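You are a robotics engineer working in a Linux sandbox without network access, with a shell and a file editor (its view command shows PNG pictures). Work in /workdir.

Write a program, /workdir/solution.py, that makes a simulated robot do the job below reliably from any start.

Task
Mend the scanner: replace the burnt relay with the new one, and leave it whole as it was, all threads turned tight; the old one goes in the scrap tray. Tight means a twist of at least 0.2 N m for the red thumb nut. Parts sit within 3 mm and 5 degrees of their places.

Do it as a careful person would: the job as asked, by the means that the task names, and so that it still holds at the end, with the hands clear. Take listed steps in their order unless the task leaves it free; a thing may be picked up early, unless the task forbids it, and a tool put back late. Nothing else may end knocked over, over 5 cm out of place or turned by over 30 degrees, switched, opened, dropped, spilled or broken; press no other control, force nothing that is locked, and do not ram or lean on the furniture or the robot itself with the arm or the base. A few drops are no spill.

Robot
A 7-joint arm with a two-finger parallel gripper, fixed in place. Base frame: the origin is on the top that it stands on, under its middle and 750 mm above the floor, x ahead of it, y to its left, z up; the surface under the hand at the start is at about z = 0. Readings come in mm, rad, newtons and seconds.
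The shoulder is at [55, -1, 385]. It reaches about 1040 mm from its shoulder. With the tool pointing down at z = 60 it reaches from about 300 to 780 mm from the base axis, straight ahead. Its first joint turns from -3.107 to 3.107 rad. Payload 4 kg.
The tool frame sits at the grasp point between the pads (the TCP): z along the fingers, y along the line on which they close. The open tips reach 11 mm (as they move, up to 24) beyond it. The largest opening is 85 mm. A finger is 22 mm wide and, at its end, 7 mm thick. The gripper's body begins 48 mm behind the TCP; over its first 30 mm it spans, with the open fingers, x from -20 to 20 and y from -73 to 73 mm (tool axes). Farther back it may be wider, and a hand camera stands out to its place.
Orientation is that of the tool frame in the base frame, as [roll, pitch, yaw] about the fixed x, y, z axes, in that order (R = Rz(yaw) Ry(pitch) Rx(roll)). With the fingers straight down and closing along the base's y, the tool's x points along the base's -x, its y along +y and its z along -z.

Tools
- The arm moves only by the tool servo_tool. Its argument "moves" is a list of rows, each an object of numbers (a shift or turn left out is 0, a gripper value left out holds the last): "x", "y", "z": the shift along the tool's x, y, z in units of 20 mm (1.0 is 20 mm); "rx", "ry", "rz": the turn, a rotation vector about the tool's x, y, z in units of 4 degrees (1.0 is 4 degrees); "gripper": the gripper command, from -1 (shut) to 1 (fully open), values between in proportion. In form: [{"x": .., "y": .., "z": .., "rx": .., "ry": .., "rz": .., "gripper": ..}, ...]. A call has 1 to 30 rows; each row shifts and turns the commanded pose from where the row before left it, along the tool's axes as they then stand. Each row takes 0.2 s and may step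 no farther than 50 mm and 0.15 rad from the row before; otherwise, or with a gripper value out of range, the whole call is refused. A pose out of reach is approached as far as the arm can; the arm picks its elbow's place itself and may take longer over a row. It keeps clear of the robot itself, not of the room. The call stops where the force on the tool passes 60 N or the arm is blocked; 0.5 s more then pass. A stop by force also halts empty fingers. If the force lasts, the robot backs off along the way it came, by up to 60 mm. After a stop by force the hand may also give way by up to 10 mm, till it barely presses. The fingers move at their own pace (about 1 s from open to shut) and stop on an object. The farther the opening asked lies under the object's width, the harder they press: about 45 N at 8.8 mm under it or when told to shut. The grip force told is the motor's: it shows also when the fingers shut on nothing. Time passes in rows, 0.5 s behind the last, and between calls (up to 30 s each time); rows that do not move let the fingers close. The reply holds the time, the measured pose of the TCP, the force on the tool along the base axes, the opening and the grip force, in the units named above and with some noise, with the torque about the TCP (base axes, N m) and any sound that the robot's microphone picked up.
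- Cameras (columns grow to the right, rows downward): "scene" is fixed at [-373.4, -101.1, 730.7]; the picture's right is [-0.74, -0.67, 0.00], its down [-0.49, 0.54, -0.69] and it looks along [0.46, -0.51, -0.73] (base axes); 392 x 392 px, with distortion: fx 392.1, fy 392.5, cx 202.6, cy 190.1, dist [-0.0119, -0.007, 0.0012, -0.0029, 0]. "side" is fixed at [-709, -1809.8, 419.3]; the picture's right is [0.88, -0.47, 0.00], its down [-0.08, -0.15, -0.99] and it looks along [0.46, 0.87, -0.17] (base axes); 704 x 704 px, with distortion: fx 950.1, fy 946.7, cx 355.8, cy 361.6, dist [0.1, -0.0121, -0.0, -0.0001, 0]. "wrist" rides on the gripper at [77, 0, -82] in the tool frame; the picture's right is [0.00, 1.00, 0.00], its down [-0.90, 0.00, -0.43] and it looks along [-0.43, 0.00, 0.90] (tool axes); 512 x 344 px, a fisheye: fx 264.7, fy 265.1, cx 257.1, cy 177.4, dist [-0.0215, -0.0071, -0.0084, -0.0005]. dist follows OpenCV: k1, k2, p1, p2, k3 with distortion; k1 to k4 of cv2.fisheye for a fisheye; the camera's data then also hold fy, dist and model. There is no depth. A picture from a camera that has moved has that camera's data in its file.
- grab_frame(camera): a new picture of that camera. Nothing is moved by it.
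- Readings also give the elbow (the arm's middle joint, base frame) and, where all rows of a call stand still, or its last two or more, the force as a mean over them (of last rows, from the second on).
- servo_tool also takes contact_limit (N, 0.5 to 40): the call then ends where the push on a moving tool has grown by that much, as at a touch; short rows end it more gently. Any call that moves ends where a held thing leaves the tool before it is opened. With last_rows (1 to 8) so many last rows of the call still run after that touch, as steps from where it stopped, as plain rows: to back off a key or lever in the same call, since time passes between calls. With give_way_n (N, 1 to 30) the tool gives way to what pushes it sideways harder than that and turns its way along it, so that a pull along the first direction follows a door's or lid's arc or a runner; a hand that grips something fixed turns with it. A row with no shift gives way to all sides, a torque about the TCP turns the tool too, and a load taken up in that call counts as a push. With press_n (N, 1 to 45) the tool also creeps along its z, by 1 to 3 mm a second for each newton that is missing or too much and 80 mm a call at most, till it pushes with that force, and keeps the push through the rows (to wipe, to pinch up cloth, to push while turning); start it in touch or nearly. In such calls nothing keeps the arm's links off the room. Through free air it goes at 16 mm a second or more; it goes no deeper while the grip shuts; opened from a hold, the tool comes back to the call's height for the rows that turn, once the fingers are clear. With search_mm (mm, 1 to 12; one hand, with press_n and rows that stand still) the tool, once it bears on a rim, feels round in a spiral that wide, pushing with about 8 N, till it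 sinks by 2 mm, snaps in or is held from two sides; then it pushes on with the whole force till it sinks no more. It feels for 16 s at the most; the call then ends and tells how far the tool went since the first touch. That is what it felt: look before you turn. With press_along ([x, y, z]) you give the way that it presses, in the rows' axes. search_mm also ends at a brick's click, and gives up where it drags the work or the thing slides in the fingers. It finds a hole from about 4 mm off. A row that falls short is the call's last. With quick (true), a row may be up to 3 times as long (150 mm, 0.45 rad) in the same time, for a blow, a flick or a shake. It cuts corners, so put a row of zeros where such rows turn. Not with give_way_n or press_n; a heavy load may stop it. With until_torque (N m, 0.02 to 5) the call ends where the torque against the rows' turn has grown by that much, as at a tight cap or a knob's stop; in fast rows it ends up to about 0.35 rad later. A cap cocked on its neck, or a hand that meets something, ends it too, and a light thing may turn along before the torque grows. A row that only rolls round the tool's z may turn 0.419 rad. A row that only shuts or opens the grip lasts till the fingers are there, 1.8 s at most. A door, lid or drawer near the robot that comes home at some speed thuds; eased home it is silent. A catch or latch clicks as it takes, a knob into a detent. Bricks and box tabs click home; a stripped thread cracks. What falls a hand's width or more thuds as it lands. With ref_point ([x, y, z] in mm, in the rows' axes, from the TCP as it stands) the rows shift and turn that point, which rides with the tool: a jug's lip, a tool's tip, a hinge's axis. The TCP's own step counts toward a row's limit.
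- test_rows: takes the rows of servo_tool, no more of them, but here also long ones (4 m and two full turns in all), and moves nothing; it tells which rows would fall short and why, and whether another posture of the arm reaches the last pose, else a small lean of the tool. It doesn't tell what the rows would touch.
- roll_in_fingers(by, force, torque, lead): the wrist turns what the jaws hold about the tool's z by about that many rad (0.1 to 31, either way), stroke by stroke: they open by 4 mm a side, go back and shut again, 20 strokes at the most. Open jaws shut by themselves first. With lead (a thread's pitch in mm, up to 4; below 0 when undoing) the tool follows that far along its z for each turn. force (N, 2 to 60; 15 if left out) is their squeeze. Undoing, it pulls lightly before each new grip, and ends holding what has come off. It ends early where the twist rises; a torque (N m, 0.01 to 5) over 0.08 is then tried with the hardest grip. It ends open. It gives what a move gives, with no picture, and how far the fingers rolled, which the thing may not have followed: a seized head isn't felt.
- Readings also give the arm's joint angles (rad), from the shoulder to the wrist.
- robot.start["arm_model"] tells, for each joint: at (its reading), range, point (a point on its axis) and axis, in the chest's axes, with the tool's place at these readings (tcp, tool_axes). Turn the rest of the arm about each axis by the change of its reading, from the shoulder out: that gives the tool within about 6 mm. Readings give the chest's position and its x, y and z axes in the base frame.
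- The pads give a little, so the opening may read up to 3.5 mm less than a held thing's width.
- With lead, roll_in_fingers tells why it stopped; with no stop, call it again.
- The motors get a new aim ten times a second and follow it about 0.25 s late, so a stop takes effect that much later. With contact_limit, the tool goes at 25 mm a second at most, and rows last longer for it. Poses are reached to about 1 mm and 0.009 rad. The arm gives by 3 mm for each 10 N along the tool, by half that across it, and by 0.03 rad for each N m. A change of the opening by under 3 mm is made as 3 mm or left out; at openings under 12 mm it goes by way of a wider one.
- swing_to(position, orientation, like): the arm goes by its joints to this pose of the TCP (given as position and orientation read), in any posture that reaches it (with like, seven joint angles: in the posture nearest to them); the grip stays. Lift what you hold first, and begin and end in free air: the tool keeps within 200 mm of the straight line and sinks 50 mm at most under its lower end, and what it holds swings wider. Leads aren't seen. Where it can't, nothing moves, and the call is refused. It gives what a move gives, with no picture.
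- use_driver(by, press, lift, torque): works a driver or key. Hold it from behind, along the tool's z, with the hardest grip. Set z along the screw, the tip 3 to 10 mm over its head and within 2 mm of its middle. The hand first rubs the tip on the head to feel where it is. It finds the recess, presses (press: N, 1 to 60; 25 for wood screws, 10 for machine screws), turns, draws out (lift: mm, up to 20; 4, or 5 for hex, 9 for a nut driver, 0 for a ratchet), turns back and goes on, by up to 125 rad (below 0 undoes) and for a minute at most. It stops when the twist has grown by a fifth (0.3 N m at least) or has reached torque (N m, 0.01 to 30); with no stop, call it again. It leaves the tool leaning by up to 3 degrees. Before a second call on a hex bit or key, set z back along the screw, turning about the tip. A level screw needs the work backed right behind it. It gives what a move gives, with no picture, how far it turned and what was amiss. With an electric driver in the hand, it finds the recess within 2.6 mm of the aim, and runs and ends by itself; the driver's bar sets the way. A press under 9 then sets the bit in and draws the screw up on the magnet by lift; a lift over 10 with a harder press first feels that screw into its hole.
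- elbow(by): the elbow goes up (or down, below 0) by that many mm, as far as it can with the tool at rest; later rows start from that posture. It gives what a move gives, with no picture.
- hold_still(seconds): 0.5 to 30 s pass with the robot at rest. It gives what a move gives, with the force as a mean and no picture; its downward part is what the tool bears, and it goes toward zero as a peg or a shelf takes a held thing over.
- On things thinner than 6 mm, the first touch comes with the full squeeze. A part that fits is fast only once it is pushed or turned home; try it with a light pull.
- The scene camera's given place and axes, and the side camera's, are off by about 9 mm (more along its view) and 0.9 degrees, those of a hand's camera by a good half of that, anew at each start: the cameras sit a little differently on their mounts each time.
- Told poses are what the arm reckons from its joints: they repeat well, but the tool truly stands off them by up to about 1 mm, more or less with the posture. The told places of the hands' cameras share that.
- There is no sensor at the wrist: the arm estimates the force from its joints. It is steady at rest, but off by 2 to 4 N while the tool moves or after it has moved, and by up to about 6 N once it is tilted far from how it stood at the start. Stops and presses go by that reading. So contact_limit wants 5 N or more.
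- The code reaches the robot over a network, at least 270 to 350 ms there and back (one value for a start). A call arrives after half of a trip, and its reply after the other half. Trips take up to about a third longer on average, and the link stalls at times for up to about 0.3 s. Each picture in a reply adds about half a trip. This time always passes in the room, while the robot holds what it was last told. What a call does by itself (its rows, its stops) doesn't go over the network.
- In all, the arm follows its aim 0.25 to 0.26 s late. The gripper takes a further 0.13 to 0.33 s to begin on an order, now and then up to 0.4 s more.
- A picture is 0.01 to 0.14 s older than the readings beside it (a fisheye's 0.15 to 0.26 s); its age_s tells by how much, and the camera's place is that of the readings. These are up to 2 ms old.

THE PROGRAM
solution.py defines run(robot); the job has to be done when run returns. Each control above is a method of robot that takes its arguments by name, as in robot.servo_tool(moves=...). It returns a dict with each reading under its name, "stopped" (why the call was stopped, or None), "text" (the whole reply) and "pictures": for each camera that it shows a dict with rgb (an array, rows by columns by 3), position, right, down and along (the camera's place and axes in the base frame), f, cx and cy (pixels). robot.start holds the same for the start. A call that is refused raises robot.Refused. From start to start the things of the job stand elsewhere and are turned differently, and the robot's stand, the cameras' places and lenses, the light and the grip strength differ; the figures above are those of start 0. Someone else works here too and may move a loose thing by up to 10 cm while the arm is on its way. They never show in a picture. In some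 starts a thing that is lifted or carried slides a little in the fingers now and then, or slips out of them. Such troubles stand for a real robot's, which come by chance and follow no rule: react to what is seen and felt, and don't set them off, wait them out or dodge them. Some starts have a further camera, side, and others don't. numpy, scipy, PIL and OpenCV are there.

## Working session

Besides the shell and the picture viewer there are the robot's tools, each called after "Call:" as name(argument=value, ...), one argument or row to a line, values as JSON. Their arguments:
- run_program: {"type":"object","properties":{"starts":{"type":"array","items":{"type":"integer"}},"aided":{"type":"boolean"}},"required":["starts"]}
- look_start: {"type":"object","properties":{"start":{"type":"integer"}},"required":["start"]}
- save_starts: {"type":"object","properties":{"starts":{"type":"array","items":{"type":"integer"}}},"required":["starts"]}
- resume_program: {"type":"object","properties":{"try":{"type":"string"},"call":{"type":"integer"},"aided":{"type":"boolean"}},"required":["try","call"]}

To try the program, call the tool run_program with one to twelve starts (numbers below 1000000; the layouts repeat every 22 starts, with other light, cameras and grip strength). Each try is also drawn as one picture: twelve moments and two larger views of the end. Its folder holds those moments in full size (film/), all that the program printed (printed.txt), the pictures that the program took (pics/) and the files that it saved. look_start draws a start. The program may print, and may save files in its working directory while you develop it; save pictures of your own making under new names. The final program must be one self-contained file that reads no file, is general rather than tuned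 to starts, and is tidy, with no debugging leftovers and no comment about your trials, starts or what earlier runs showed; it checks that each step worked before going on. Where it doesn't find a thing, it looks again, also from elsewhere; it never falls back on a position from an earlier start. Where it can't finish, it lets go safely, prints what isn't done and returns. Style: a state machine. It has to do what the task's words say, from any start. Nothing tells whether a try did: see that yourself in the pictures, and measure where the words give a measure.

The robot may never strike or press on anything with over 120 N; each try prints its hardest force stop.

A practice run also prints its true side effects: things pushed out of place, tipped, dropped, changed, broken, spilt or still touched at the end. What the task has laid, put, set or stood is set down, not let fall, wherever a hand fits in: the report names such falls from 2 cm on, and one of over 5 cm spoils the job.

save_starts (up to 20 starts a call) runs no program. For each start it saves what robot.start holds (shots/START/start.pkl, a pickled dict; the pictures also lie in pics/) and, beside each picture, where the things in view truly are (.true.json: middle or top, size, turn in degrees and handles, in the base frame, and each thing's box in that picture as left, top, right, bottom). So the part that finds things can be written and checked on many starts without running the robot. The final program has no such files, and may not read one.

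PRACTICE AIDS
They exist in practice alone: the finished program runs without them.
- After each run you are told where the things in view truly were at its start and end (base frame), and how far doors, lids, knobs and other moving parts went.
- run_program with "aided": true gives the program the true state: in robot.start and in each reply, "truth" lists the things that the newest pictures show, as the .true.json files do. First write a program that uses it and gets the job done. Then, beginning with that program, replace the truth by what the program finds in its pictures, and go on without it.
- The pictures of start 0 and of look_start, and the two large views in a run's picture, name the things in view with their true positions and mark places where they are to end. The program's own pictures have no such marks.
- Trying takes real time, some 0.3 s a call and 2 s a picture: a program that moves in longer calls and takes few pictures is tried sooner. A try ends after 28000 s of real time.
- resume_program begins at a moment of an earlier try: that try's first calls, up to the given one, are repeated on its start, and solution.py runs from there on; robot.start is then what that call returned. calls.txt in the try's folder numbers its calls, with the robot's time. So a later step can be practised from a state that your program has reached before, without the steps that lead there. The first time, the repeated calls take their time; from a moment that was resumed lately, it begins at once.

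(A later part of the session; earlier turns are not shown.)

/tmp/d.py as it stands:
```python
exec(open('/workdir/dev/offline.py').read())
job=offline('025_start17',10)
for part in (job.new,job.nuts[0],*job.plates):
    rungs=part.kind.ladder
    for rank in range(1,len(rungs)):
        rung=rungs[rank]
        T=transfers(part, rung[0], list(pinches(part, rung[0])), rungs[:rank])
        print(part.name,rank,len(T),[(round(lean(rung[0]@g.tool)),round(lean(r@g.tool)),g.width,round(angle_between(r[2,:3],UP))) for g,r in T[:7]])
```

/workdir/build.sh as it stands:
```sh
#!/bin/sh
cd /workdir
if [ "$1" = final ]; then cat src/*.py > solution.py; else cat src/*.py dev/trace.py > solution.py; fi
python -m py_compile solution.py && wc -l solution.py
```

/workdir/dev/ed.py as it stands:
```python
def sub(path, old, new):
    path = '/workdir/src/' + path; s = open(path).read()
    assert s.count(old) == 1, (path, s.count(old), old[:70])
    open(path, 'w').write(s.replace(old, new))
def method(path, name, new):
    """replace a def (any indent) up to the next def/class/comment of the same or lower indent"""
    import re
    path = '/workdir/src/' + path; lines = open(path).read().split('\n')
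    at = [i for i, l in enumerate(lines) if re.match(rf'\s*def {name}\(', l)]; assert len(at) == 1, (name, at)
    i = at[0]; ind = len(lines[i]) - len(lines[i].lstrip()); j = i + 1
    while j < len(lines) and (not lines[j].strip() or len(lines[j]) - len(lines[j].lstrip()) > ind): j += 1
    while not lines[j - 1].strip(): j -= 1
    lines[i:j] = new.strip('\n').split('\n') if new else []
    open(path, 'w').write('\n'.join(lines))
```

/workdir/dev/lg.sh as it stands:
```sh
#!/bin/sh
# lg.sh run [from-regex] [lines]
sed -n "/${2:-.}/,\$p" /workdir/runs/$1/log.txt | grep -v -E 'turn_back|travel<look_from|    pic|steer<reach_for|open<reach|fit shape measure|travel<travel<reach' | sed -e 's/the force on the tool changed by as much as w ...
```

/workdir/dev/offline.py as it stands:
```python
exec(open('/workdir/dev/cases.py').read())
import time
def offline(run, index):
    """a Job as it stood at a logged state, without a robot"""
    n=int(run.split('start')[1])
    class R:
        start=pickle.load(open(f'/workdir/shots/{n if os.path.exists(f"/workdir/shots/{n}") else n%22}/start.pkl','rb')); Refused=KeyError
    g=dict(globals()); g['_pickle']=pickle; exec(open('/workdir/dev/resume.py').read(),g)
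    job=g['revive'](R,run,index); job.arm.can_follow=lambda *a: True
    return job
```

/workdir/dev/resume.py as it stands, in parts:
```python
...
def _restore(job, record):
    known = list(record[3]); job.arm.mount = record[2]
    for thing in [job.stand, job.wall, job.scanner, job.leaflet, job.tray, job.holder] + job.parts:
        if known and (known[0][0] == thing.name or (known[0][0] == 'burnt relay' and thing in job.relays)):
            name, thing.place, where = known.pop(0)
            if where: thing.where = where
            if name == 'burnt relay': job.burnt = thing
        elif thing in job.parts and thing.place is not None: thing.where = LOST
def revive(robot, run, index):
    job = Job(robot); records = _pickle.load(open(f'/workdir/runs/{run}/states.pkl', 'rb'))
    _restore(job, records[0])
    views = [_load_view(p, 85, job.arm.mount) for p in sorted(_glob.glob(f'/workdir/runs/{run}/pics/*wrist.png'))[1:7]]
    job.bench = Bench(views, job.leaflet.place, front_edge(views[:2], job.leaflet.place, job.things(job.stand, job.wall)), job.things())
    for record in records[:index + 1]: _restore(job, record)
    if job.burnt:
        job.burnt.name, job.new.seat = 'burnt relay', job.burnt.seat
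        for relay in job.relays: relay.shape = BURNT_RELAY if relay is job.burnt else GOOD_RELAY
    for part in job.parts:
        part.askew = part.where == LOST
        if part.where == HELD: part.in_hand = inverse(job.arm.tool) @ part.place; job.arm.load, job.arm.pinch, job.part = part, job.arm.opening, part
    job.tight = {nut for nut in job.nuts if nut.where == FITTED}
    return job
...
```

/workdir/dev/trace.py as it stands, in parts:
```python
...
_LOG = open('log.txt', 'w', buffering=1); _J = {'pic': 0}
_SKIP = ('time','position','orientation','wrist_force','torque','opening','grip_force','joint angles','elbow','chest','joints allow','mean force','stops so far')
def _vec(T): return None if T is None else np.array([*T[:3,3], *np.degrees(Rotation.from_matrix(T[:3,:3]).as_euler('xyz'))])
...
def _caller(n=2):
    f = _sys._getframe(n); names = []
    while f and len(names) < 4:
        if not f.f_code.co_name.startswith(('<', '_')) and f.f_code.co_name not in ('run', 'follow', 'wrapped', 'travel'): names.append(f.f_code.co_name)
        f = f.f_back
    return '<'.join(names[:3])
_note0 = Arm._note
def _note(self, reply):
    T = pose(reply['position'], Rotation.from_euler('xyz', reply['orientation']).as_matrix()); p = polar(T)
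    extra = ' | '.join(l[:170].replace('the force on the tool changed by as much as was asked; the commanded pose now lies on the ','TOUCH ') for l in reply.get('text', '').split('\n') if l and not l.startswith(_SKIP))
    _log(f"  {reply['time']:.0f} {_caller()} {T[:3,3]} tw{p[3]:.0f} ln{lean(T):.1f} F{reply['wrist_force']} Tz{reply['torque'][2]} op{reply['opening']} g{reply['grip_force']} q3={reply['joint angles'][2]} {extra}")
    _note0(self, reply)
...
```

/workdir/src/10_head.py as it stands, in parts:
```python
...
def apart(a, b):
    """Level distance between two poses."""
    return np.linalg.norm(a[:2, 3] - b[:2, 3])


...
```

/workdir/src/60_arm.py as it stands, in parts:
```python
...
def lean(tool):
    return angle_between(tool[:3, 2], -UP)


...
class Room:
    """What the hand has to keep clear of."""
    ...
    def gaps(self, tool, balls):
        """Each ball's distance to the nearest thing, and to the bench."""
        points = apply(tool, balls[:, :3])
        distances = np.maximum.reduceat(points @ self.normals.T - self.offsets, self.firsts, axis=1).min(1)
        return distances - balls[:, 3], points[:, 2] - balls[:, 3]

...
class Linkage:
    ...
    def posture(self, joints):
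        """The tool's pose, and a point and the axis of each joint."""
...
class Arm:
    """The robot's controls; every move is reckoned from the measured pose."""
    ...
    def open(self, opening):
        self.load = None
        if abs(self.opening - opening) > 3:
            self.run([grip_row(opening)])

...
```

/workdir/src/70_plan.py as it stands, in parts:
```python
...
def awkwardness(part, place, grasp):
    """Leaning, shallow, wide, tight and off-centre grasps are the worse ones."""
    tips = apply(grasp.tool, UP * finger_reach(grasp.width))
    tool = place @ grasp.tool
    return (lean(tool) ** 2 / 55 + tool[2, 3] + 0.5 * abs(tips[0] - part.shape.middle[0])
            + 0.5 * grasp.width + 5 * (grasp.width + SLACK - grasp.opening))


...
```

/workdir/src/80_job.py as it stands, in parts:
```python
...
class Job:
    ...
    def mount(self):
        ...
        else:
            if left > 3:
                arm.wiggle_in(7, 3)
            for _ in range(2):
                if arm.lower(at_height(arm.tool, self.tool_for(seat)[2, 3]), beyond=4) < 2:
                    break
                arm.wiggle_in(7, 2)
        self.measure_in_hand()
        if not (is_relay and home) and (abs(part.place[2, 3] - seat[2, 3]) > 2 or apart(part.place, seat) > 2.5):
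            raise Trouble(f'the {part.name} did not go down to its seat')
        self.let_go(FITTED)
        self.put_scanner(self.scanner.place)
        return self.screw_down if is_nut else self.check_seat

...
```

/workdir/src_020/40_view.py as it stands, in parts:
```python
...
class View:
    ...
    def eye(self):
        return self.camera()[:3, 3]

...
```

View /tmp/a.png

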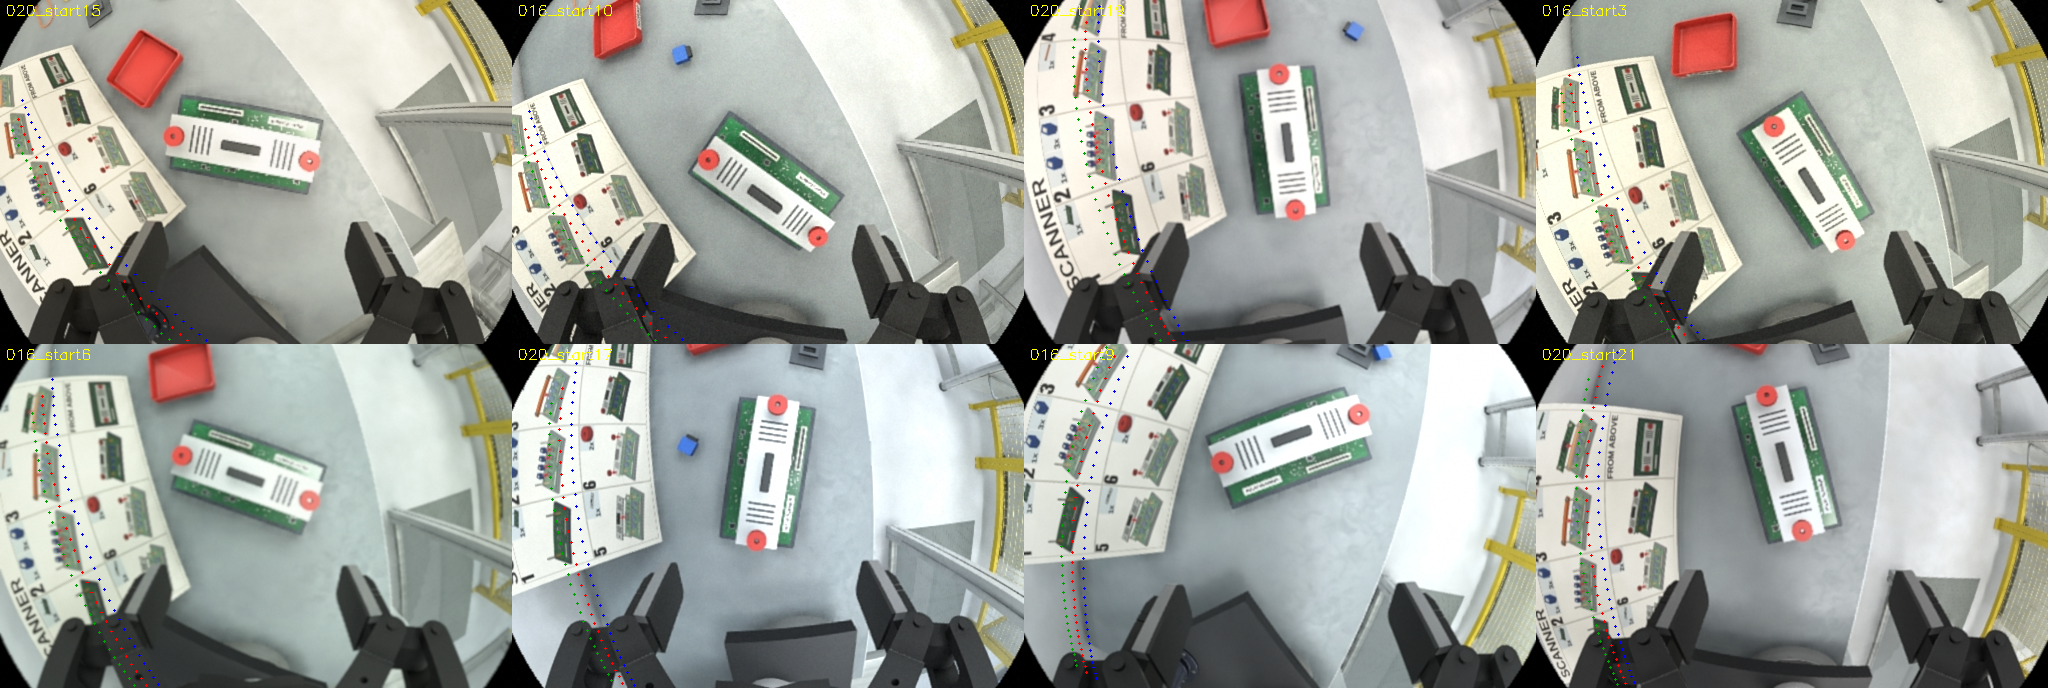

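```bash
cd /workdir && cat > /tmp/e.py <<'EOF'
exec(open('/workdir/dev/ed.py').read())
sub('70_plan.py', "lean(tool) ** 2 / 55 + tool[2, 3]", "lean(tool) ** 2 / 45 + 0.5 * tool[2, 3]")
EOF
python /tmp/e.py; python /tmp/d.py | cut -c1-150 | head -6; dev/lg.sh 020_start17 '== fetch second' 75 220 | grep -v 'steer<'
```

```text
new relay 1 12 [(45, 45, 27.8, 0), (45, 45, 27.8, 0), (45, 45, 27.8, 0), (45, 45, 27.8, 0), (52, 38, 27.8, 0), (52, 38, 27.8, 0), (52, 38, 27.8, 0)]
new relay 2 22 [(45, 45, 15.9, 0), (45, 45, 15.9, 0), (45, 45, 15.9, 0), (45, 45, 15.9, 0), (52, 38, 15.9, 0), (52, 38, 15.9, 0), (52, 38, 15.9, 0)]
new relay 3 20 [(45, 45, 15.9, 90), (45, 45, 15.9, 90), (45, 45, 15.9, 90), (45, 45, 15.9, 90), (52, 38, 15.9, 90), (52, 38, 15.9, 90), (52, 38, 15.9,
first thumb nut 1 1044 [(15, 24, 26, 0), (15, 24, 26, 0), (15, 24, 26, 0), (15, 24, 26, 0), (15, 24, 26, 0), (15, 24, 26, 0), (15, 24, 26, 0)]
first thumb nut 2 514 [(15, 20, 26, 55), (15, 20, 26, 55), (15, 20, 26, 55), (15, 20, 26, 55), (15, 20, 26, 55), (15, 20, 26, 55), (30, 5, 26, 55)]
first thumb nut 3 156 [(45, 45, 26, 90), (45, 45, 26, 90), (45, 45, 26, 90), (45, 45, 26, 90), (52, 38, 26, 90), (52, 38, 26, 90), (52, 38, 26, 90)]
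== fetch second thumb nut
 985 look_from<look_closely<find [ 187.3 -258.7 107. ] tw50 ln0.3 F[0.6, -0.7, 2.2] Tz0.1 op39.5 g0.2 q3=-0.04 
 989 look_from<look_closely<find [ 188.9 -260.5 107.2] tw-50 ln0.0 F[0.4, 0.4, 1.0] Tz0.04 op39.5 g0.1 q3=0.204 
 locate NUT spot<look_closely<find q0.94 at [ 180.06 -243.38 0. 0. 0. 21.6 ]
 993 reach_for<fetch [ 180.1 -242.9 75.6] tw-5 ln0.1 F[0.6, 0.0, 2.8] Tz0.07 op39.5 g0.1 q3=-0.01 
 fit NUT make_sure_of<reach_for<fetch q0.98 d[-0.27 -0.07 0. 0. 0. -0.06] at [ 180.28 -243.22 0. 0. 0. -158.46]
 997 feel<lower<reach_for [ 179.7 -243.8 29.5] tw-5 ln0.0 F[-0.1, -1.1, 2.0] Tz0.1 op39.5 g0.0 q3=-0.072 
 fit NUT make_sure_of<reach_for<fetch q0.92 d[-0.07 -0.4 0. 0. 0. -0.06] at [ 179.98 -242.99 0. 0. 0. -158.46]
 1002 take<fetch [ 179.8 -243.5 26.6] tw-5 ln0.0 F[1.4, -0.9, 0.8] Tz0.1 op26.8 g46.9 q3=-0.075 
 1004 feel<draw_up<fetch [ 179.5 -243.4 36.2] tw-5 ln0.0 F[0.1, 1.0, 0.6] Tz0.0 op26.8 g47.3 q3=-0.066 
== unwind second thumb nut
 1006 unwind [ 179.4 -243.1 180.9] tw-5 ln0.0 F[0.8, -0.2, 0.5] Tz0.03 op26.8 g46.7 q3=0.246 
 1007 unwind [ 179.4 -242.6 180.4] tw-9 ln0.0 F[0.2, 0.0, 1.3] Tz0.04 op26.8 g47.5 q3=0.267 
 1008 unwind [ 178.6 -242.5 300.2] tw-9 ln0.1 F[0.9, -0.9, 1.2] Tz-0.11 op26.8 g46.5 q3=0.365 
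 1012 swing<unwind [ 26.9 -428.6 339.9] tw0 ln0.2 F[2.2, 0.4, -0.3] Tz0.07 op26.8 g47.1 q3=0.052 
== mount second thumb nut
 1015 look_from<scanner_views<measure_scanner [ 33.4 -377.3 169.9] tw-10 ln0.2 F[0.5, -0.9, 2.6] Tz0.06 op26.8 g46.7 q3=0.049 
 1018 mount [ 10.5 -463.4 153.3] tw-7 ln0.4 F[1.6, -0.3, 2.1] Tz0.12 op26.4 g46.7 q3=0.056 
 fit NUT measure_in_hand<mount q0.89 d[ 0.08 -0.51 0. -0.06 -0.02 -0. ] at [ 10.9 -463.1 126.7 0.22 0.21 166.6 ]
 in hand second thumb nut ok=True q0.89 d[-0.51 0.08 -0. ] [-0.02 -0.06 -0. ] now [-0.52 -0.22 26.6 ] at [ 10.9 -463.1 126.7 0.22 0.21 166.6 ]
 1020 feel<lower<mount [ 9.9 -463.9 142.5] tw-8 ln0.2 F[0.5, -0.1, 2.7] Tz0.13 op26.4 g47.0 q3=0.065 
 1027 feel<lower<mount [ 10.9 -463.2 128.6] tw-8 ln0.3 F[1.2, -1.2, 1.2] Tz0.07 op26.0 g46.8 q3=0.063 
 1028 feel<lower<mount [ 10.1 -463.8 125.5] tw-8 ln0.3 F[1.9, 1.4, 5.3] Tz0.09 op26.0 g46.8 q3=0.061 
 fit NUT measure_in_hand<mount q0.84 d[-0.07 -0.84 -0. 0.01 -0.01 -0. ] at [ 10.7 -462.68 98.89 0.23 0.03 166.14]
 in hand second thumb nut ok=True q0.84 d[-0.84 -0.07 0. ] [-0.01 0.01 -0. ] now [-1.36 -0.3 26.6 ] at [ 10.7 -462.68 98.89 0.23 0.03 166.14]
!! mount: the second thumb nut did not go down to its seat
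 1030 feel<draw_up<back_off [ 10.1 -463.6 125. ] tw-8 ln0.3 F[1.0, -0.1, -0.6] Tz0.04 op24.9 g46.9 q3=0.063 stopped in row 3: TOUCH row's line, as far along as the tool got
== mount second thumb nut
 1033 look_from<scanner_views<measure_scanner [ 31.1 -378. 171.1] tw-10 ln0.2 F[-0.3, -0.9, 1.1] Tz-0.09 op24.9 g47.1 q3=0.082 
 1036 mount [ 10.4 -464.5 153.2] tw-7 ln0.2 F[-0.1, -0.8, 1.8] Tz-0.04 op24.9 g47.0 q3=0.065 
 fit NUT measure_in_hand<mount q0.85 d[-0.18 -0.23 -0. 0. -0.01 -0. ] at [ 11.33 -463.04 126.61 -0.17 0.19 166.6 ]
 in hand second thumb nut ok=True q0.85 d[-0.23 -0.18 0. ] [-0.01 0. -0. ] now [-1.59 -0.47 26.6 ] at [ 11.33 -463.04 126.61 -0.17 0.19 166.6 ]
 1038 feel<lower<mount [ 10.7 -464.6 140.9] tw-8 ln0.2 F[0.6, 0.1, 3.0] Tz-0.03 op24.9 g47.2 q3=0.066 
 1047 feel<lower<mount [ 10.2 -464.5 130.8] tw-8 ln0.6 F[1.1, 1.4, 2.8] Tz0.04 op24.9 g46.7 q3=0.072 stopped in row 3: TOUCH row's line, as far along as the tool got
 1048 feel<lower<mount [ 10.3 -464.1 130.4] tw-8 ln0.0 F[2.1, 4.0, 6.0] Tz0.07 op24.9 g46.6 q3=0.068 
 1050 feel<lower<mount [ 10.2 -463.7 125.1] tw-8 ln0.2 F[2.2, 2.5, 3.0] Tz0.1 op24.9 g47.1 q3=0.07 stopped in row 2: TOUCH row's line, as far along as the tool got
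 fit NUT measure_in_hand<mount q0.83 d[ 0.16 -0.19 -0. -0.07 0.02 0. ] at [ 10.96 -461.97 98.51 -0.3 0.05 166.14]
 in hand second thumb nut ok=True q0.83 d[-0.19 0.16 0. ] [ 0.02 -0.07 -0. ] now [-1.78 -0.31 26.6 ] at [ 10.96 -461.97 98.51 -0.3 0.05 166.14]
!! mount: the second thumb nut did not go down to its seat
 1052 feel<draw_up<back_off [ 9.2 -466.8 130.2] tw-8 ln0.6 F[1.4, -0.8, 8.7] Tz-0.05 op24.9 g46.8 q3=0.07 stopped in row 3: TOUCH row's line, as far along as the tool got
 1054 feel<draw_up<back_off [ 9.3 -465.4 145. ] tw-8 ln0.3 F[1.0, 0.0, 0.4] Tz-0.1 op24.9 g46.9 q3=0.075 
 1058 set_down<leave_on_bench<park [ 132.5 -445.3 70.6] tw6 ln0.1 F[1.1, 1.0, 2.0] Tz0.08 op24.9 g46.4 q3=-0.017 
 fit NUT measure_in_hand<set_down<leave_on_bench q0.52 d[ 0.06 -0.55 -0. 0.09 0.01 0. ] at [ 132.18 -442.99 44. 0.02 0.11 -164.87]
 in hand second thumb nut ok=True q0.84 d[ 0.96 0.06 -3.68] [-0. -3.26 0. ] now [-0.82 -0.25 22.92] at [ 132.57 -444.46 47.68 -3.33 0.1 -164.87]
 1064 feel<lower<set_down [ 131.2 -443.2 24.2] tw5 ln3.3 F[0.8, 0.3, 2.8] Tz0.06 op24.9 g47.3 q3=-0.009 stopped in row 12: TOUCH row's line, as far along as the tool got
 1066 open<let_go<leave_on_bench [ 131.8 -444.1 24.1] tw6 ln3.3 F[1.2, 0.1, 1.7] Tz0.05 op41.6 g0.0 q3=-0.009 
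 1067 leave_on_bench<park [ 131.6 -444.1 68.9] tw6 ln3.4 F[-0.1, -0.3, 0.8] Tz0.0 op41.6 g0.1 q3=-0.012 
== fetch second thumb nut
 1070 look_from<look_closely<find [ 131.2 -444.5 106.1] tw50 ln0.1 F[0.9, 0.4, 1.8] Tz-0.05 op41.6 g0.1 q3=-0.208 
 1075 look_from<look_closely<find [ 132. -442.7 107. ] tw-50 ln0.2 F[0.7, -0.3, 2.8] Tz0.04 op41.6 g0.1 q3=0.232 
 locate NUT spot<look_closely<find q0.96 at [ 132.43 -445.75 0. 0. 0. -169.14]
 1080 reach_for<fetch [ 132.2 -445.9 75.6] tw2 ln0.1 F[1.9, 0.0, 2.4] Tz0.18 op41.6 g0.0 q3=0.01 
 fit NUT make_sure_of<reach_for<fetch q0.95 d[-0.23 -0.32 0. 0. 0. 0.02] at [ 132.59 -445.4 0. 0. 0. -169.13]
 1083 feel<lower<reach_for [ 132.8 -446.3 29.9] tw2 ln0.1 F[0.7, 0.0, 1.9] Tz0.1 op41.6 g0.0 q3=0.01 
 fit NUT make_sure_of<reach_for<fetch q0.92 d[-0.05 -0.33 0. 0. 0. -0.04] at [ 132.41 -445.42 0. 0. 0. -169.19]
 1089 take<fetch [ 132.6 -445.7 25.7] tw2 ln0.1 F[0.4, -0.2, 1.8] Tz0.01 op25.3 g46.8 q3=0.01 
 1091 feel<draw_up<fetch [ 132.6 -445.4 35.5] tw2 ln0.1 F[0.8, -0.5, 0.8] Tz-0.01 op25.3 g46.3 q3=0.01 
== mount second thumb nut
 1094 look_from<scanner_views<measure_scanner [ 31.2 -378. 170.2] tw-9 ln0.2 F[1.5, -1.0, 0.5] Tz0.11 op25.3 g46.7 q3=0.105 
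 1097 mount [ 11.1 -463. 152.7] tw-8 ln0.2 F[0.8, -0.3, 2.6] Tz0.12 op25.3 g47.0 q3=0.112 
 fit NUT measure_in_hand<mount q0.94 d[ 0.19 -0.05 0. -0.03 0.03 -0. ] at [ 10.84 -462.86 127. -0.15 0.21 166.11]
 in hand second thumb nut ok=True q0.94 d[-0.05 0.19 0. ] [ 0.03 -0.03 -0. ] now [ 0.03 0.33 25.7 ] at [ 10.84 -462.86 127. -0.15 0.21 166.11]
 1099 feel<lower<mount [ 10.4 -464. 140.8] tw-8 ln0.2 F[0.1, -0.3, 2.2] Tz0.13 op25.3 g47.1 q3=0.113 
```

```bash
cd /workdir && cat > /tmp/e.py <<'EOF'
exec(open('/workdir/dev/ed.py').read())
sub('80_job.py', "(abs(part.place[2, 3] - seat[2, 3]) > 2 or apart(part.place, seat) > 2.5)", "(part.place[2, 3] > seat[2, 3] + 2 or apart(part.place, seat) > 2.5)")
s=open('/workdir/dev/trace.py').read()
s=s.replace("q3={reply['joint angles'][2]} {extra}","q3={reply['joint angles'][2]:.2f} q6={reply['joint angles'][5]:.2f} {_gap(self, reply)} {extra}")
s=s.replace("_note0 = Arm._note","""def _gap(arm, reply):
    if arm.backdrop is None: return ''
    p = arm.linkage.posture(np.array(reply['joint angles']))[1]
    return f"eg{arm.backdrop.gaps(np.eye(4), np.column_stack([[p[3], p[3:5].mean(0), p[4]], [95, 85, 65]]))[0].min():.0f}"
_note0 = Arm._note""")
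s=s.replace("'mean force','stops so far')","'mean force','stops so far','hardest press')").replace("not in ('run', 'follow', 'wrapped', 'travel')","not in ('run', 'follow', 'glide', 'wrapped', 'travel')")
open('/workdir/dev/trace.py','w').write(s)
s=open('/workdir/dev/resume.py').read()
s=s.replace("    for record in records[:index + 1]: _restore(job, record)\n","    for record in records[:index + 1]: _restore(job, record)\n    job.arm.backdrop = Room([job.leaflet, job.wall])\n")
open('/workdir/dev/resume.py','w').write(s)
EOF
python /tmp/e.py; ./build.sh
```

```text
1961 solution.py
```

Call:
run_program(
  starts=[17,15,10,9,12,21],
)

```text
start 17: the program ran to its end; ended at 1308 s after 508 calls; force stops 0; side effects: none; picture: runs/027_start17/film.png
truly, at the start (base frame, mm): relay scanner middle [31.0, -379.0, 54.0], turned -104.0 degrees; orange hold-down bar middle [31.0, -379.0, 63.0], turned -104.0 degrees; driver board middle [31.0, -379.0, 81.0], turned -104.0 degrees; shield plate middle [31.0, -379.0, 101.0], turned -104.0 degrees; blue relay middle [44.0, -326.0, 39.0], turned -104.0 degrees; blue relay middle [35.0, -361.0, 39.0], turned -104.0 degrees; new relay middle [156.0, -440.0, 8.0], turned -124.0 degrees; blue relay middle [18.0, -431.0, 39.0], turned -104.0 degrees; red thumb nut middle [52.0, -293.0, 103.0], turned -104.0 degrees; red thumb nut middle [10.0, -464.0, 103.0], turned -104.0 degrees; burnt relay middle [27.0, -396.0, 39.0], turned -104.0 degrees; scrap tray top [100.0, -663.0, 4.0], turned 11.0 degrees; scanner leaflet middle [324.0, -488.0, 133.0], turned -90.0 degrees; relay holder middle [-60.0, -589.0, 8.0], turned -105.0 degrees; scrap tray middle [100.0, -663.0, 15.0], turned 11.0 degrees
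truly, at the end (base frame, mm): relay scanner middle [31.0, -379.0, 54.0], turned -104.0 degrees; orange hold-down bar middle [32.0, -379.0, 63.0], turned -104.0 degrees; driver board middle [31.0, -378.0, 81.0], turned -104.0 degrees; shield plate middle [31.0, -380.0, 101.0], turned -103.0 degrees; blue relay middle [44.0, -326.0, 39.0], turned -104.0 degrees; blue relay middle [35.0, -361.0, 39.0], turned -104.0 degrees; new relay middle [27.0, -396.0, 39.0], turned 77.0 degrees; blue relay middle [18.0, -431.0, 39.0], turned -104.0 degrees; red thumb nut middle [52.0, -293.0, 103.0], turned -150.0 degrees; red thumb nut middle [10.0, -464.0, 103.0], turned -166.0 degrees; burnt relay middle [100.0, -664.0, 20.0], turned -87.0 degrees; scrap tray top [100.0, -663.0, 4.0], turned 11.0 degrees; relay holder middle [-60.0, -589.0, 8.0], turned -105.0 degrees; scanner leaflet middle [324.0, -488.0, 133.0], turned -90.0 degrees; scrap tray middle [100.0, -663.0, 15.0], turned 11.0 degrees
fetch: the driver board is no longer where it was
Done: the new relay is in, the scanner is closed and the burnt relay is in the scrap tray.

start 15: the program ran to its end; ended at 1571 s after 363 calls; force stops 0; side effects: none; picture: runs/027_start15/film.png
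truly, at the start (base frame, mm): relay scanner middle [260.0, 297.0, 54.0], turned 132.0 degrees; orange hold-down bar middle [260.0, 297.0, 63.0], turned 132.0 degrees; driver board middle [260.0, 297.0, 81.0], turned 132.0 degrees; shield plate middle [260.0, 297.0, 101.0], turned 132.0 degrees; blue relay middle [296.0, 257.0, 39.0], turned 132.0 degrees; blue relay middle [272.0, 284.0, 39.0], turned 132.0 degrees; new relay middle [321.0, 632.0, 8.0], turned 56.0 degrees; blue relay middle [224.0, 337.0, 39.0], turned 132.0 degrees; red thumb nut middle [319.0, 232.0, 103.0], turned 132.0 degrees; red thumb nut middle [201.0, 363.0, 103.0], turned 132.0 degrees; burnt relay middle [248.0, 311.0, 39.0], turned 132.0 degrees; scrap tray top [203.0, 510.0, 4.0], turned -163.0 degrees; scrap tray middle [203.0, 510.0, 15.0], turned -163.0 degrees; scanner leaflet middle [13.0, 482.0, 133.0], turned 91.0 degrees
truly, at the end (base frame, mm): relay scanner middle [260.0, 297.0, 54.0], turned 132.0 degrees; orange hold-down bar middle [260.0, 297.0, 63.0], turned 132.0 degrees; driver board middle [260.0, 297.0, 81.0], turned 132.0 degrees; shield plate middle [260.0, 297.0, 101.0], turned 132.0 degrees; blue relay middle [296.0, 257.0, 39.0], turned 132.0 degrees; blue relay middle [272.0, 284.0, 39.0], turned 132.0 degrees; new relay middle [278.0, 424.0, 16.0], turned 12.0 degrees; blue relay middle [224.0, 337.0, 39.0], turned 132.0 degrees; red thumb nut middle [319.0, 232.0, 103.0], turned 132.0 degrees; red thumb nut middle [201.0, 363.0, 103.0], turned 132.0 degrees; burnt relay middle [248.0, 311.0, 39.0], turned 132.0 degrees; scrap tray top [203.0, 510.0, 4.0], turned -163.0 degrees; scrap tray middle [203.0, 510.0, 15.0], turned -163.0 degrees; scanner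 leaflet middle [13.0, 482.0, 133.0], turned 91.0 degrees; relay holder middle [191.0, 714.0, 8.0], turned 77.0 degrees
set_right: the new relay is nowhere to be seen
set_right: the new relay is nowhere to be seen
set_right: the new relay is nowhere to be seen
set_right: the new relay is nowhere to be seen
set_right: the new relay is nowhere to be seen
set_right: the new relay is nowhere to be seen
Not finished: the new relay is not in the scanner; the burnt relay is not in the scrap tray.

start 10: the program ran to its end; ended at 1273 s after 508 calls; force stops 0; side effects: none; picture: runs/027_start10/film.png
truly, at the start (base frame, mm): relay scanner middle [340.0, 82.0, 54.0], turned 69.0 degrees; orange hold-down bar middle [340.0, 82.0, 63.0], turned 69.0 degrees; driver board middle [340.0, 82.0, 81.0], turned 69.0 degrees; shield plate middle [340.0, 82.0, 101.0], turned 69.0 degrees; blue relay middle [321.0, 32.0, 39.0], turned 69.0 degrees; blue relay middle [334.0, 65.0, 39.0], turned 69.0 degrees; new relay middle [516.0, 278.0, 8.0], turned -58.0 degrees; blue relay middle [359.0, 133.0, 39.0], turned 69.0 degrees; red thumb nut middle [309.0, 0.0, 103.0], turned 69.0 degrees; red thumb nut middle [371.0, 165.0, 103.0], turned 69.0 degrees; burnt relay middle [346.0, 99.0, 39.0], turned 69.0 degrees; scrap tray top [556.0, 438.0, 4.0], turned 27.0 degrees; scanner leaflet middle [237.0, 395.0, 133.0], turned 50.0 degrees; scrap tray middle [556.0, 438.0, 15.0], turned 27.0 degrees
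truly, at the end (base frame, mm): relay scanner middle [340.0, 82.0, 54.0], turned 69.0 degrees; orange hold-down bar middle [340.0, 82.0, 63.0], turned 69.0 degrees; driver board middle [340.0, 83.0, 81.0], turned 69.0 degrees; shield plate middle [340.0, 82.0, 101.0], turned 69.0 degrees; blue relay middle [321.0, 32.0, 39.0], turned 69.0 degrees; blue relay middle [334.0, 65.0, 39.0], turned 69.0 degrees; new relay middle [346.0, 99.0, 39.0], turned -111.0 degrees; blue relay middle [359.0, 133.0, 39.0], turned 69.0 degrees; red thumb nut middle [309.0, 0.0, 103.0], turned 106.0 degrees; red thumb nut middle [371.0, 165.0, 103.0], turned 56.0 degrees; burnt relay middle [557.0, 437.0, 20.0], turned 42.0 degrees; scrap tray top [556.0, 438.0, 4.0], turned 27.0 degrees; scanner leaflet middle [237.0, 395.0, 133.0], turned 50.0 degrees; relay holder middle [629.0, 260.0, 8.0], turned 9.0 degrees
set_right: the new relay is no longer where it was
Done: the new relay is in, the scanner is closed and the burnt relay is in the scrap tray.

start 9: the program ran to its end; ended at 1229 s after 501 calls; force stops 0; side effects: none; picture: runs/027_start9/film.png
truly, at the start (base frame, mm): relay scanner middle [280.0, 368.0, 54.0], turned -10.0 degrees; orange hold-down bar middle [280.0, 368.0, 63.0], turned -10.0 degrees; driver board middle [280.0, 368.0, 81.0], turned -10.0 degrees; shield plate middle [280.0, 368.0, 101.0], turned -10.0 degrees; blue relay middle [227.0, 377.0, 39.0], turned -10.0 degrees; blue relay middle [262.0, 371.0, 39.0], turned -10.0 degrees; new relay middle [508.0, 443.0, 13.0], turned -56.0 degrees; blue relay middle [333.0, 359.0, 39.0], turned -10.0 degrees; red thumb nut middle [193.0, 383.0, 103.0], turned -10.0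 degrees; red thumb nut middle [366.0, 353.0, 103.0], turned -10.0 degrees; burnt relay middle [297.0, 365.0, 39.0], turned -10.0 degrees; scrap tray top [414.0, 573.0, 4.0], turned 52.0 degrees; relay holder middle [474.0, 464.0, 8.0], turned 34.0 degrees; scanner leaflet middle [92.0, 541.0, 133.0], turned 43.0 degrees
truly, at the end (base frame, mm): relay scanner middle [280.0, 368.0, 54.0], turned -10.0 degrees; orange hold-down bar middle [280.0, 368.0, 63.0], turned -10.0 degrees; driver board middle [279.0, 368.0, 81.0], turned -10.0 degrees; shield plate middle [280.0, 368.0, 101.0], turned -10.0 degrees; blue relay middle [227.0, 377.0, 39.0], turned -10.0 degrees; blue relay middle [262.0, 371.0, 39.0], turned -10.0 degrees; new relay middle [298.0, 365.0, 39.0], turned -10.0 degrees; blue relay middle [333.0, 359.0, 39.0], turned -10.0 degrees; red thumb nut middle [193.0, 383.0, 103.0], turned 18.0 degrees; red thumb nut middle [367.0, 353.0, 103.0], turned -20.0 degrees; burnt relay middle [414.0, 573.0, 20.0], turned 58.0 degrees; scrap tray top [414.0, 573.0, 4.0], turned 52.0 degrees; scanner leaflet middle [92.0, 541.0, 133.0], turned 43.0 degrees; relay holder middle [474.0, 464.0, 8.0], turned 34.0 degrees; scrap tray middle [414.0, 573.0, 15.0], turned 52.0 degrees
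fetch: the new relay is no longer where it was
Done: the new relay is in, the scanner is closed and the burnt relay is in the scrap tray.

start 12: the program ran to its end; ended at 1216 s after 478 calls; force stops 0; side effects: none; picture: runs/027_start12/film.png
truly, at the start (base frame, mm): relay scanner middle [417.0, 147.0, 54.0], turned 72.0 degrees; orange hold-down bar middle [417.0, 147.0, 63.0], turned 72.0 degrees; driver board middle [417.0, 147.0, 81.0], turned 72.0 degrees; shield plate middle [417.0, 147.0, 101.0], turned 72.0 degrees; blue relay middle [400.0, 96.0, 39.0], turned 72.0 degrees; blue relay middle [412.0, 130.0, 39.0], turned 72.0 degrees; new relay middle [402.0, 364.0, 8.0], turned 65.0 degrees; blue relay middle [434.0, 199.0, 39.0], turned 72.0 degrees; red thumb nut middle [390.0, 64.0, 103.0], turned 72.0 degrees; red thumb nut middle [445.0, 231.0, 103.0], turned 72.0 degrees; burnt relay middle [423.0, 164.0, 39.0], turned 72.0 degrees; scrap tray top [546.0, 421.0, 4.0], turned 155.0 degrees; scanner leaflet middle [265.0, 448.0, 133.0], turned 45.0 degrees
truly, at the end (base frame, mm): relay scanner middle [417.0, 147.0, 54.0], turned 72.0 degrees; orange hold-down bar middle [418.0, 148.0, 63.0], turned 72.0 degrees; driver board middle [417.0, 147.0, 81.0], turned 72.0 degrees; shield plate middle [418.0, 146.0, 101.0], turned 72.0 degrees; blue relay middle [400.0, 96.0, 39.0], turned 72.0 degrees; blue relay middle [412.0, 130.0, 39.0], turned 72.0 degrees; new relay middle [423.0, 164.0, 39.0], turned 72.0 degrees; blue relay middle [434.0, 199.0, 39.0], turned 72.0 degrees; red thumb nut middle [390.0, 64.0, 103.0], turned 72.0 degrees; red thumb nut middle [445.0, 231.0, 103.0], turned 73.0 degrees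; burnt relay middle [547.0, 422.0, 20.0], turned 41.0 degrees; scrap tray top [547.0, 421.0, 4.0], turned 155.0 degrees; scanner leaflet middle [265.0, 448.0, 133.0], turned 45.0 degrees; relay holder middle [671.0, 281.0, 8.0], turned 57.0 degrees; scrap tray middle [547.0, 421.0, 15.0], turned 155.0 degrees
Done: the new relay is in, the scanner is closed and the burnt relay is in the scrap tray.

start 21: the program ran to its end; ended at 1358 s after 534 calls; force stops 0; side effects: none; picture: runs/027_start21/film.png
truly, at the start (base frame, mm): relay scanner middle [451.0, 57.0, 54.0], turned 21.0 degrees; orange hold-down bar middle [451.0, 57.0, 63.0], turned 21.0 degrees; driver board middle [451.0, 57.0, 81.0], turned 21.0 degrees; shield plate middle [451.0, 57.0, 101.0], turned 21.0 degrees; blue relay middle [400.0, 38.0, 39.0], turned 21.0 degrees; blue relay middle [434.0, 51.0, 39.0], turned 21.0 degrees; new relay middle [699.0, -5.0, 14.0], turned -47.0 degrees; blue relay middle [501.0, 76.0, 39.0], turned 21.0 degrees; red thumb nut middle [368.0, 25.0, 103.0], turned 21.0 degrees; red thumb nut middle [533.0, 89.0, 103.0], turned 21.0 degrees; burnt relay middle [467.0, 63.0, 39.0], turned 21.0 degrees; scrap tray top [702.0, 156.0, 4.0], turned 69.0 degrees; relay holder middle [669.0, 12.0, 8.0], turned 25.0 degrees
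truly, at the end (base frame, mm): relay scanner middle [451.0, 57.0, 54.0], turned 21.0 degrees; orange hold-down bar middle [451.0, 57.0, 63.0], turned 21.0 degrees; driver board middle [452.0, 57.0, 81.0], turned 21.0 degrees; shield plate middle [452.0, 57.0, 101.0], turned 21.0 degrees; blue relay middle [400.0, 37.0, 39.0], turned 21.0 degrees; blue relay middle [434.0, 50.0, 39.0], turned 21.0 degrees; new relay middle [468.0, 63.0, 39.0], turned -159.0 degrees; blue relay middle [501.0, 76.0, 39.0], turned 21.0 degrees; red thumb nut middle [368.0, 25.0, 103.0], turned -17.0 degrees; red thumb nut middle [533.0, 88.0, 103.0], turned 65.0 degrees; burnt relay middle [702.0, 156.0, 20.0], turned 14.0 degrees; scrap tray top [702.0, 156.0, 4.0], turned 69.0 degrees; relay holder middle [668.0, 12.0, 8.0], turned 25.0 degrees; scanner leaflet middle [309.0, 336.0, 133.0], turned 2.0 degrees; scrap tray middle [702.0, 156.0, 15.0], turned 69.0 degrees
Done: the new relay is in, the scanner is closed and the burnt relay is in the scrap tray.
```

```bash
cd /workdir; grep -v -E '    pic|steer' runs/027_start15/log.txt | sed -n '/== set_right/,$p' | sed -e 's/  */ /g' -e 's/F\[.*g[0-9.]* q3/q3/' | cut -c1-170 | head -70
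```

```text
== set_right new relay
 60 look_from<look_closely<find [267.5 609. 104.8] tw135 ln0.5 q3=-0.34 q6=1.07 eg210 
 65 look_from<look_closely<find [280. 633.6 105.7] tw45 ln0.2 q3=-0.04 q6=1.12 eg201 
 69 look_from<look_closely<find [352.3 603.1 105.7] tw-45 ln0.3 q3=0.32 q6=1.14 eg199 
 73 look_from<look_closely<find [346.2 577.8 105.5] tw-135 ln0.1 q3=0.62 q6=1.13 eg181 
 75 raise_elbow<look_from<look_closely [346.7 577.3 106.4] tw-135 ln0.1 q3=0.41 q6=1.08 eg208 out of reach, approached as far as the arm can: row 1
 locate GOOD_RELAY spot<look_closely<find q0.56 at [331.38 645. 8.76 52.68 87.53 -72.68]
 can_follow plan_move<set_right True
 112 reach_for<pick_up<set_right [312.9 622.8 76.1] tw-12 ln45.0 q3=0.59 q6=-0.39 eg53 
 114 open<reach_for<pick_up [313.1 622.6 76.2] tw-12 ln45.0 q3=0.59 q6=-0.39 eg54 
 fit GOOD_RELAY make_sure_of<reach_for<pick_up q0.93 d[-0.02 -1.55 1.38 0.42 -0.01 -0.01] at [329.31 644.77 8.23 52.68 87.53 -73.1 ]
 117 feel<lower<reach_for [314.4 622.2 30.9] tw-12 ln45.0 q3=0.59 q6=-0.44 eg53 
 fit GOOD_RELAY make_sure_of<reach_for<pick_up q0.91 d[ 0. -1.03 1.38 0.09 -0. -0. ] at [329.74 644.48 8.23 52.68 87.53 -72.77]
 120 take<pick_up<set_right [314. 621.7 27.5] tw-12 ln45.0 q3=0.59 q6=-0.45 eg52 
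 122 feel<draw_up<pick_up [314.5 622.2 42.4] tw-12 ln45.0 q3=0.58 q6=-0.43 eg55 
== lay_down new relay
 can_follow plan_move<lay_down True
 129 set_down<leave_on_bench<lay_down [293.3 428.6 74.4] tw-48 ln43.6 q3=-0.55 q6=1.52 eg279 
 fit GOOD_RELAY measure_in_hand<set_down<leave_on_bench q0.95 d[ 2.64 -0.17 2.5 0.17 0.09 -0.12] at [ 272.69 423.61 47.39 0.42 -0.02 -166.46]
 in hand new relay ok=True q0.96 d[-3.08 -0.14 -0.75] [-0.13 0.89 0.2 ] now [ 3.83 -0.08 33.44] at [ 273.59 423.79 47.55 0.48 0.78 -166.39]
 136 feel<lower<set_down [296.2 428.4 28.2] tw-48 ln44.0 q3=-0.53 q6=1.50 eg277 stopped in row 12: TOUCH row's line, as far along as the tool got
 137 feel<lower<set_down [296.3 428.4 28.2] tw-48 ln44.0 q3=-0.53 q6=1.50 eg277 stopped in row 2: TOUCH row's line, as far along as the tool got
 138 open<let_go<leave_on_bench [296.3 428.4 28. ] tw-48 ln44.0 q3=-0.53 q6=1.50 eg277 
 140 leave_on_bench<lay_down [296.5 427.9 72.8] tw-48 ln43.9 q3=-0.54 q6=1.53 eg281 
== set_right new relay
 144 look_from<look_closely<find [295.1 367.3 121.8] tw-67 ln0.4 q3=-0.21 q6=0.55 eg237 
 147 look_from<look_closely<find [333.8 441.1 120.2] tw-45 ln0.1 q3=-0.31 q6=0.75 eg271 
 151 look_from<look_closely<find [258.2 481.4 121.5] tw45 ln0.2 q3=-0.73 q6=0.92 eg233 
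 154 raise_elbow<look_from<look_closely [258.4 481.5 121.6] tw45 ln0.2 q3=-0.09 q6=0.73 eg225 out of reach, approached as far as the arm can: row 1
 159 look_from<look_closely<find [219.3 404.8 150.6] tw135 ln0.1 q3=-0.52 q6=0.69 eg257 
 160 raise_elbow<look_from<look_closely [219.2 405.3 151.1] tw135 ln0.1 q3=-0.19 q6=0.62 eg225 out of reach, approached as far as the arm can: row 1
 locate GOOD_RELAY spot<look_closely<find q0.45 at [279.14 424.95 2.11 -3.05 -6.89 13.79]
 197 look_from<overview<find [372.6 464.4 334.6] tw0 ln15.1 q3=0.35 q6=0.91 eg170 
 200 look_from<overview<find [242.5 273.4 334.8] tw-0 ln15.3 q3=0.32 q6=0.73 eg96 
 locate GOOD_RELAY spot<find<set_right q0.46 at [281.2 427.98 31. 180. 0. 9.14]
 209 look_from<look_closely<find [299.4 369.6 120.4] tw-135 ln0.4 q3=0.41 q6=0.61 eg186 
 213 look_from<look_closely<find [338.3 447.6 120.7] tw-45 ln0.1 q3=0.01 q6=0.74 eg257 
 218 look_from<look_closely<find [263.1 484.7 120.9] tw45 ln0.2 q3=-0.42 q6=0.79 eg220 
 223 look_from<look_closely<find [223.8 409.9 150.9] tw135 ln0.4 q3=-0.83 q6=0.84 eg246 
 225 raise_elbow<look_from<look_closely [224.1 409.7 151.3] tw135 ln0.4 q3=-0.24 q6=0.63 eg236 out of reach, approached as far as the arm can: row 1
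 locate GOOD_RELAY spot<look_closely<find q0.47 at [ 277.9 423.63 1.31 5.18 0.66 -161.96]
 259 look_from<overview<find [295.3 509.2 334.5] tw30 ln14.7 q3=0.05 q6=0.99 eg194 
 262 look_from<overview<find [198.3 299.4 334.4] tw30 ln15.3 q3=0.05 q6=0.79 eg100 
 locate GOOD_RELAY spot<find<set_right q0.49 at [ 283.42 423.62 31. -180. 0. -167.1 ]
 271 look_from<look_closely<find [227.5 405.9 150. ] tw135 ln0.1 q3=-0.14 q6=0.62 eg221 
 276 look_from<look_closely<find [265.4 480.2 120.7] tw45 ln0.3 q3=0.27 q6=0.76 eg175 
 280 look_from<look_closely<find [340.3 441.1 121.5] tw-45 ln0.1 q3=0.69 q6=0.89 eg157 
 282 raise_elbow<look_from<look_closely [340.7 441.6 122.2] tw-45 ln0.1 q3=0.41 q6=0.79 eg203 out of reach, approached as far as the arm can: row 1
 286 look_from<look_closely<find [300. 365.9 120. ] tw-135 ln0.1 q3=0.76 q6=0.75 eg127 
 288 raise_elbow<look_from<look_closely [300.3 366.1 120.2] tw-135 ln0.1 q3=0.25 q6=0.55 eg212 out of reach, approached as far as the arm can: row 1
 locate GOOD_RELAY spot<look_closely<find q0.45 at [277.98 425.29 1.6 -0.07 -1.8 19.03]
 321 look_from<overview<find [441.1 411.3 334.8] tw-30 ln15.0 q3=0.05 q6=0.97 eg218 
 324 look_from<overview<find [284.4 241.2 335.1] tw-30 ln15.2 q3=0.02 q6=0.80 eg99 
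 locate GOOD_RELAY spot<find<set_right q0.47 at [281.19 432.43 0. 0. 0. 9.42]
 332 look_from<look_closely<find [299.3 376.1 120.5] tw-135 ln0.2 q3=0.13 q6=0.56 eg229 
 336 look_from<look_closely<find [337.6 450.6 120.5] tw-45 ln0.3 q3=-0.26 q6=0.77 eg272 
 341 look_from<look_closely<find [262.5 489.1 121.6] tw45 ln0.1 q3=-0.67 q6=0.90 eg233 
 343 raise_elbow<look_from<look_closely [262.7 489.4 121.6] tw45 ln0.1 q3=-0.19 q6=0.76 eg224 out of reach, approached as far as the arm can: row 1
 348 look_from<look_closely<find [224.2 413.6 150.5] tw135 ln0.2 q3=-0.60 q6=0.74 eg254 
 351 raise_elbow<look_from<look_closely [224.2 413.8 150.5] tw135 ln0.2 q3=0.02 q6=0.62 eg193 out of reach, approached as far as the arm can: row 1
 locate GOOD_RELAY spot<look_closely<find q0.51 at [ 277.59 423.62 1.23 3.74 0.08 -161.16]
!! set_right: the new relay is nowhere to be seen
 378 feel<draw_up<back_off [224.2 413.6 170.7] tw135 ln0.2 q3=0.01 q6=0.68 eg189 
== set_right new relay
 380 look_from<look_closely<find [223.6 414.3 150.3] tw135 ln0.3 q3=0.01 q6=0.63 eg192 
 385 look_from<look_closely<find [263.7 488.9 121.3] tw45 ln0.2 q3=0.44 q6=0.82 eg144 
 389 look_from<look_closely<find [338.1 450.5 121.3] tw-45 ln0.5 q3=0.83 q6=0.96 eg133 
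 391 raise_elbow<look_from<look_closely [338.5 450.8 121.8] tw-45 ln0.5 q3=0.33 q6=0.77 eg213 out of reach, approached as far as the arm can: row 1
 396 look_from<look_closely<find [299.4 375.4 121.2] tw-135 ln0.2 q3=0.69 q6=0.73 eg137 
 398 raise_elbow<look_from<look_closely [299.1 375.5 120.8] tw-135 ln0.1 q3=0.32 q6=0.59 eg198 out of reach, approached as far as the arm can: row 1
```

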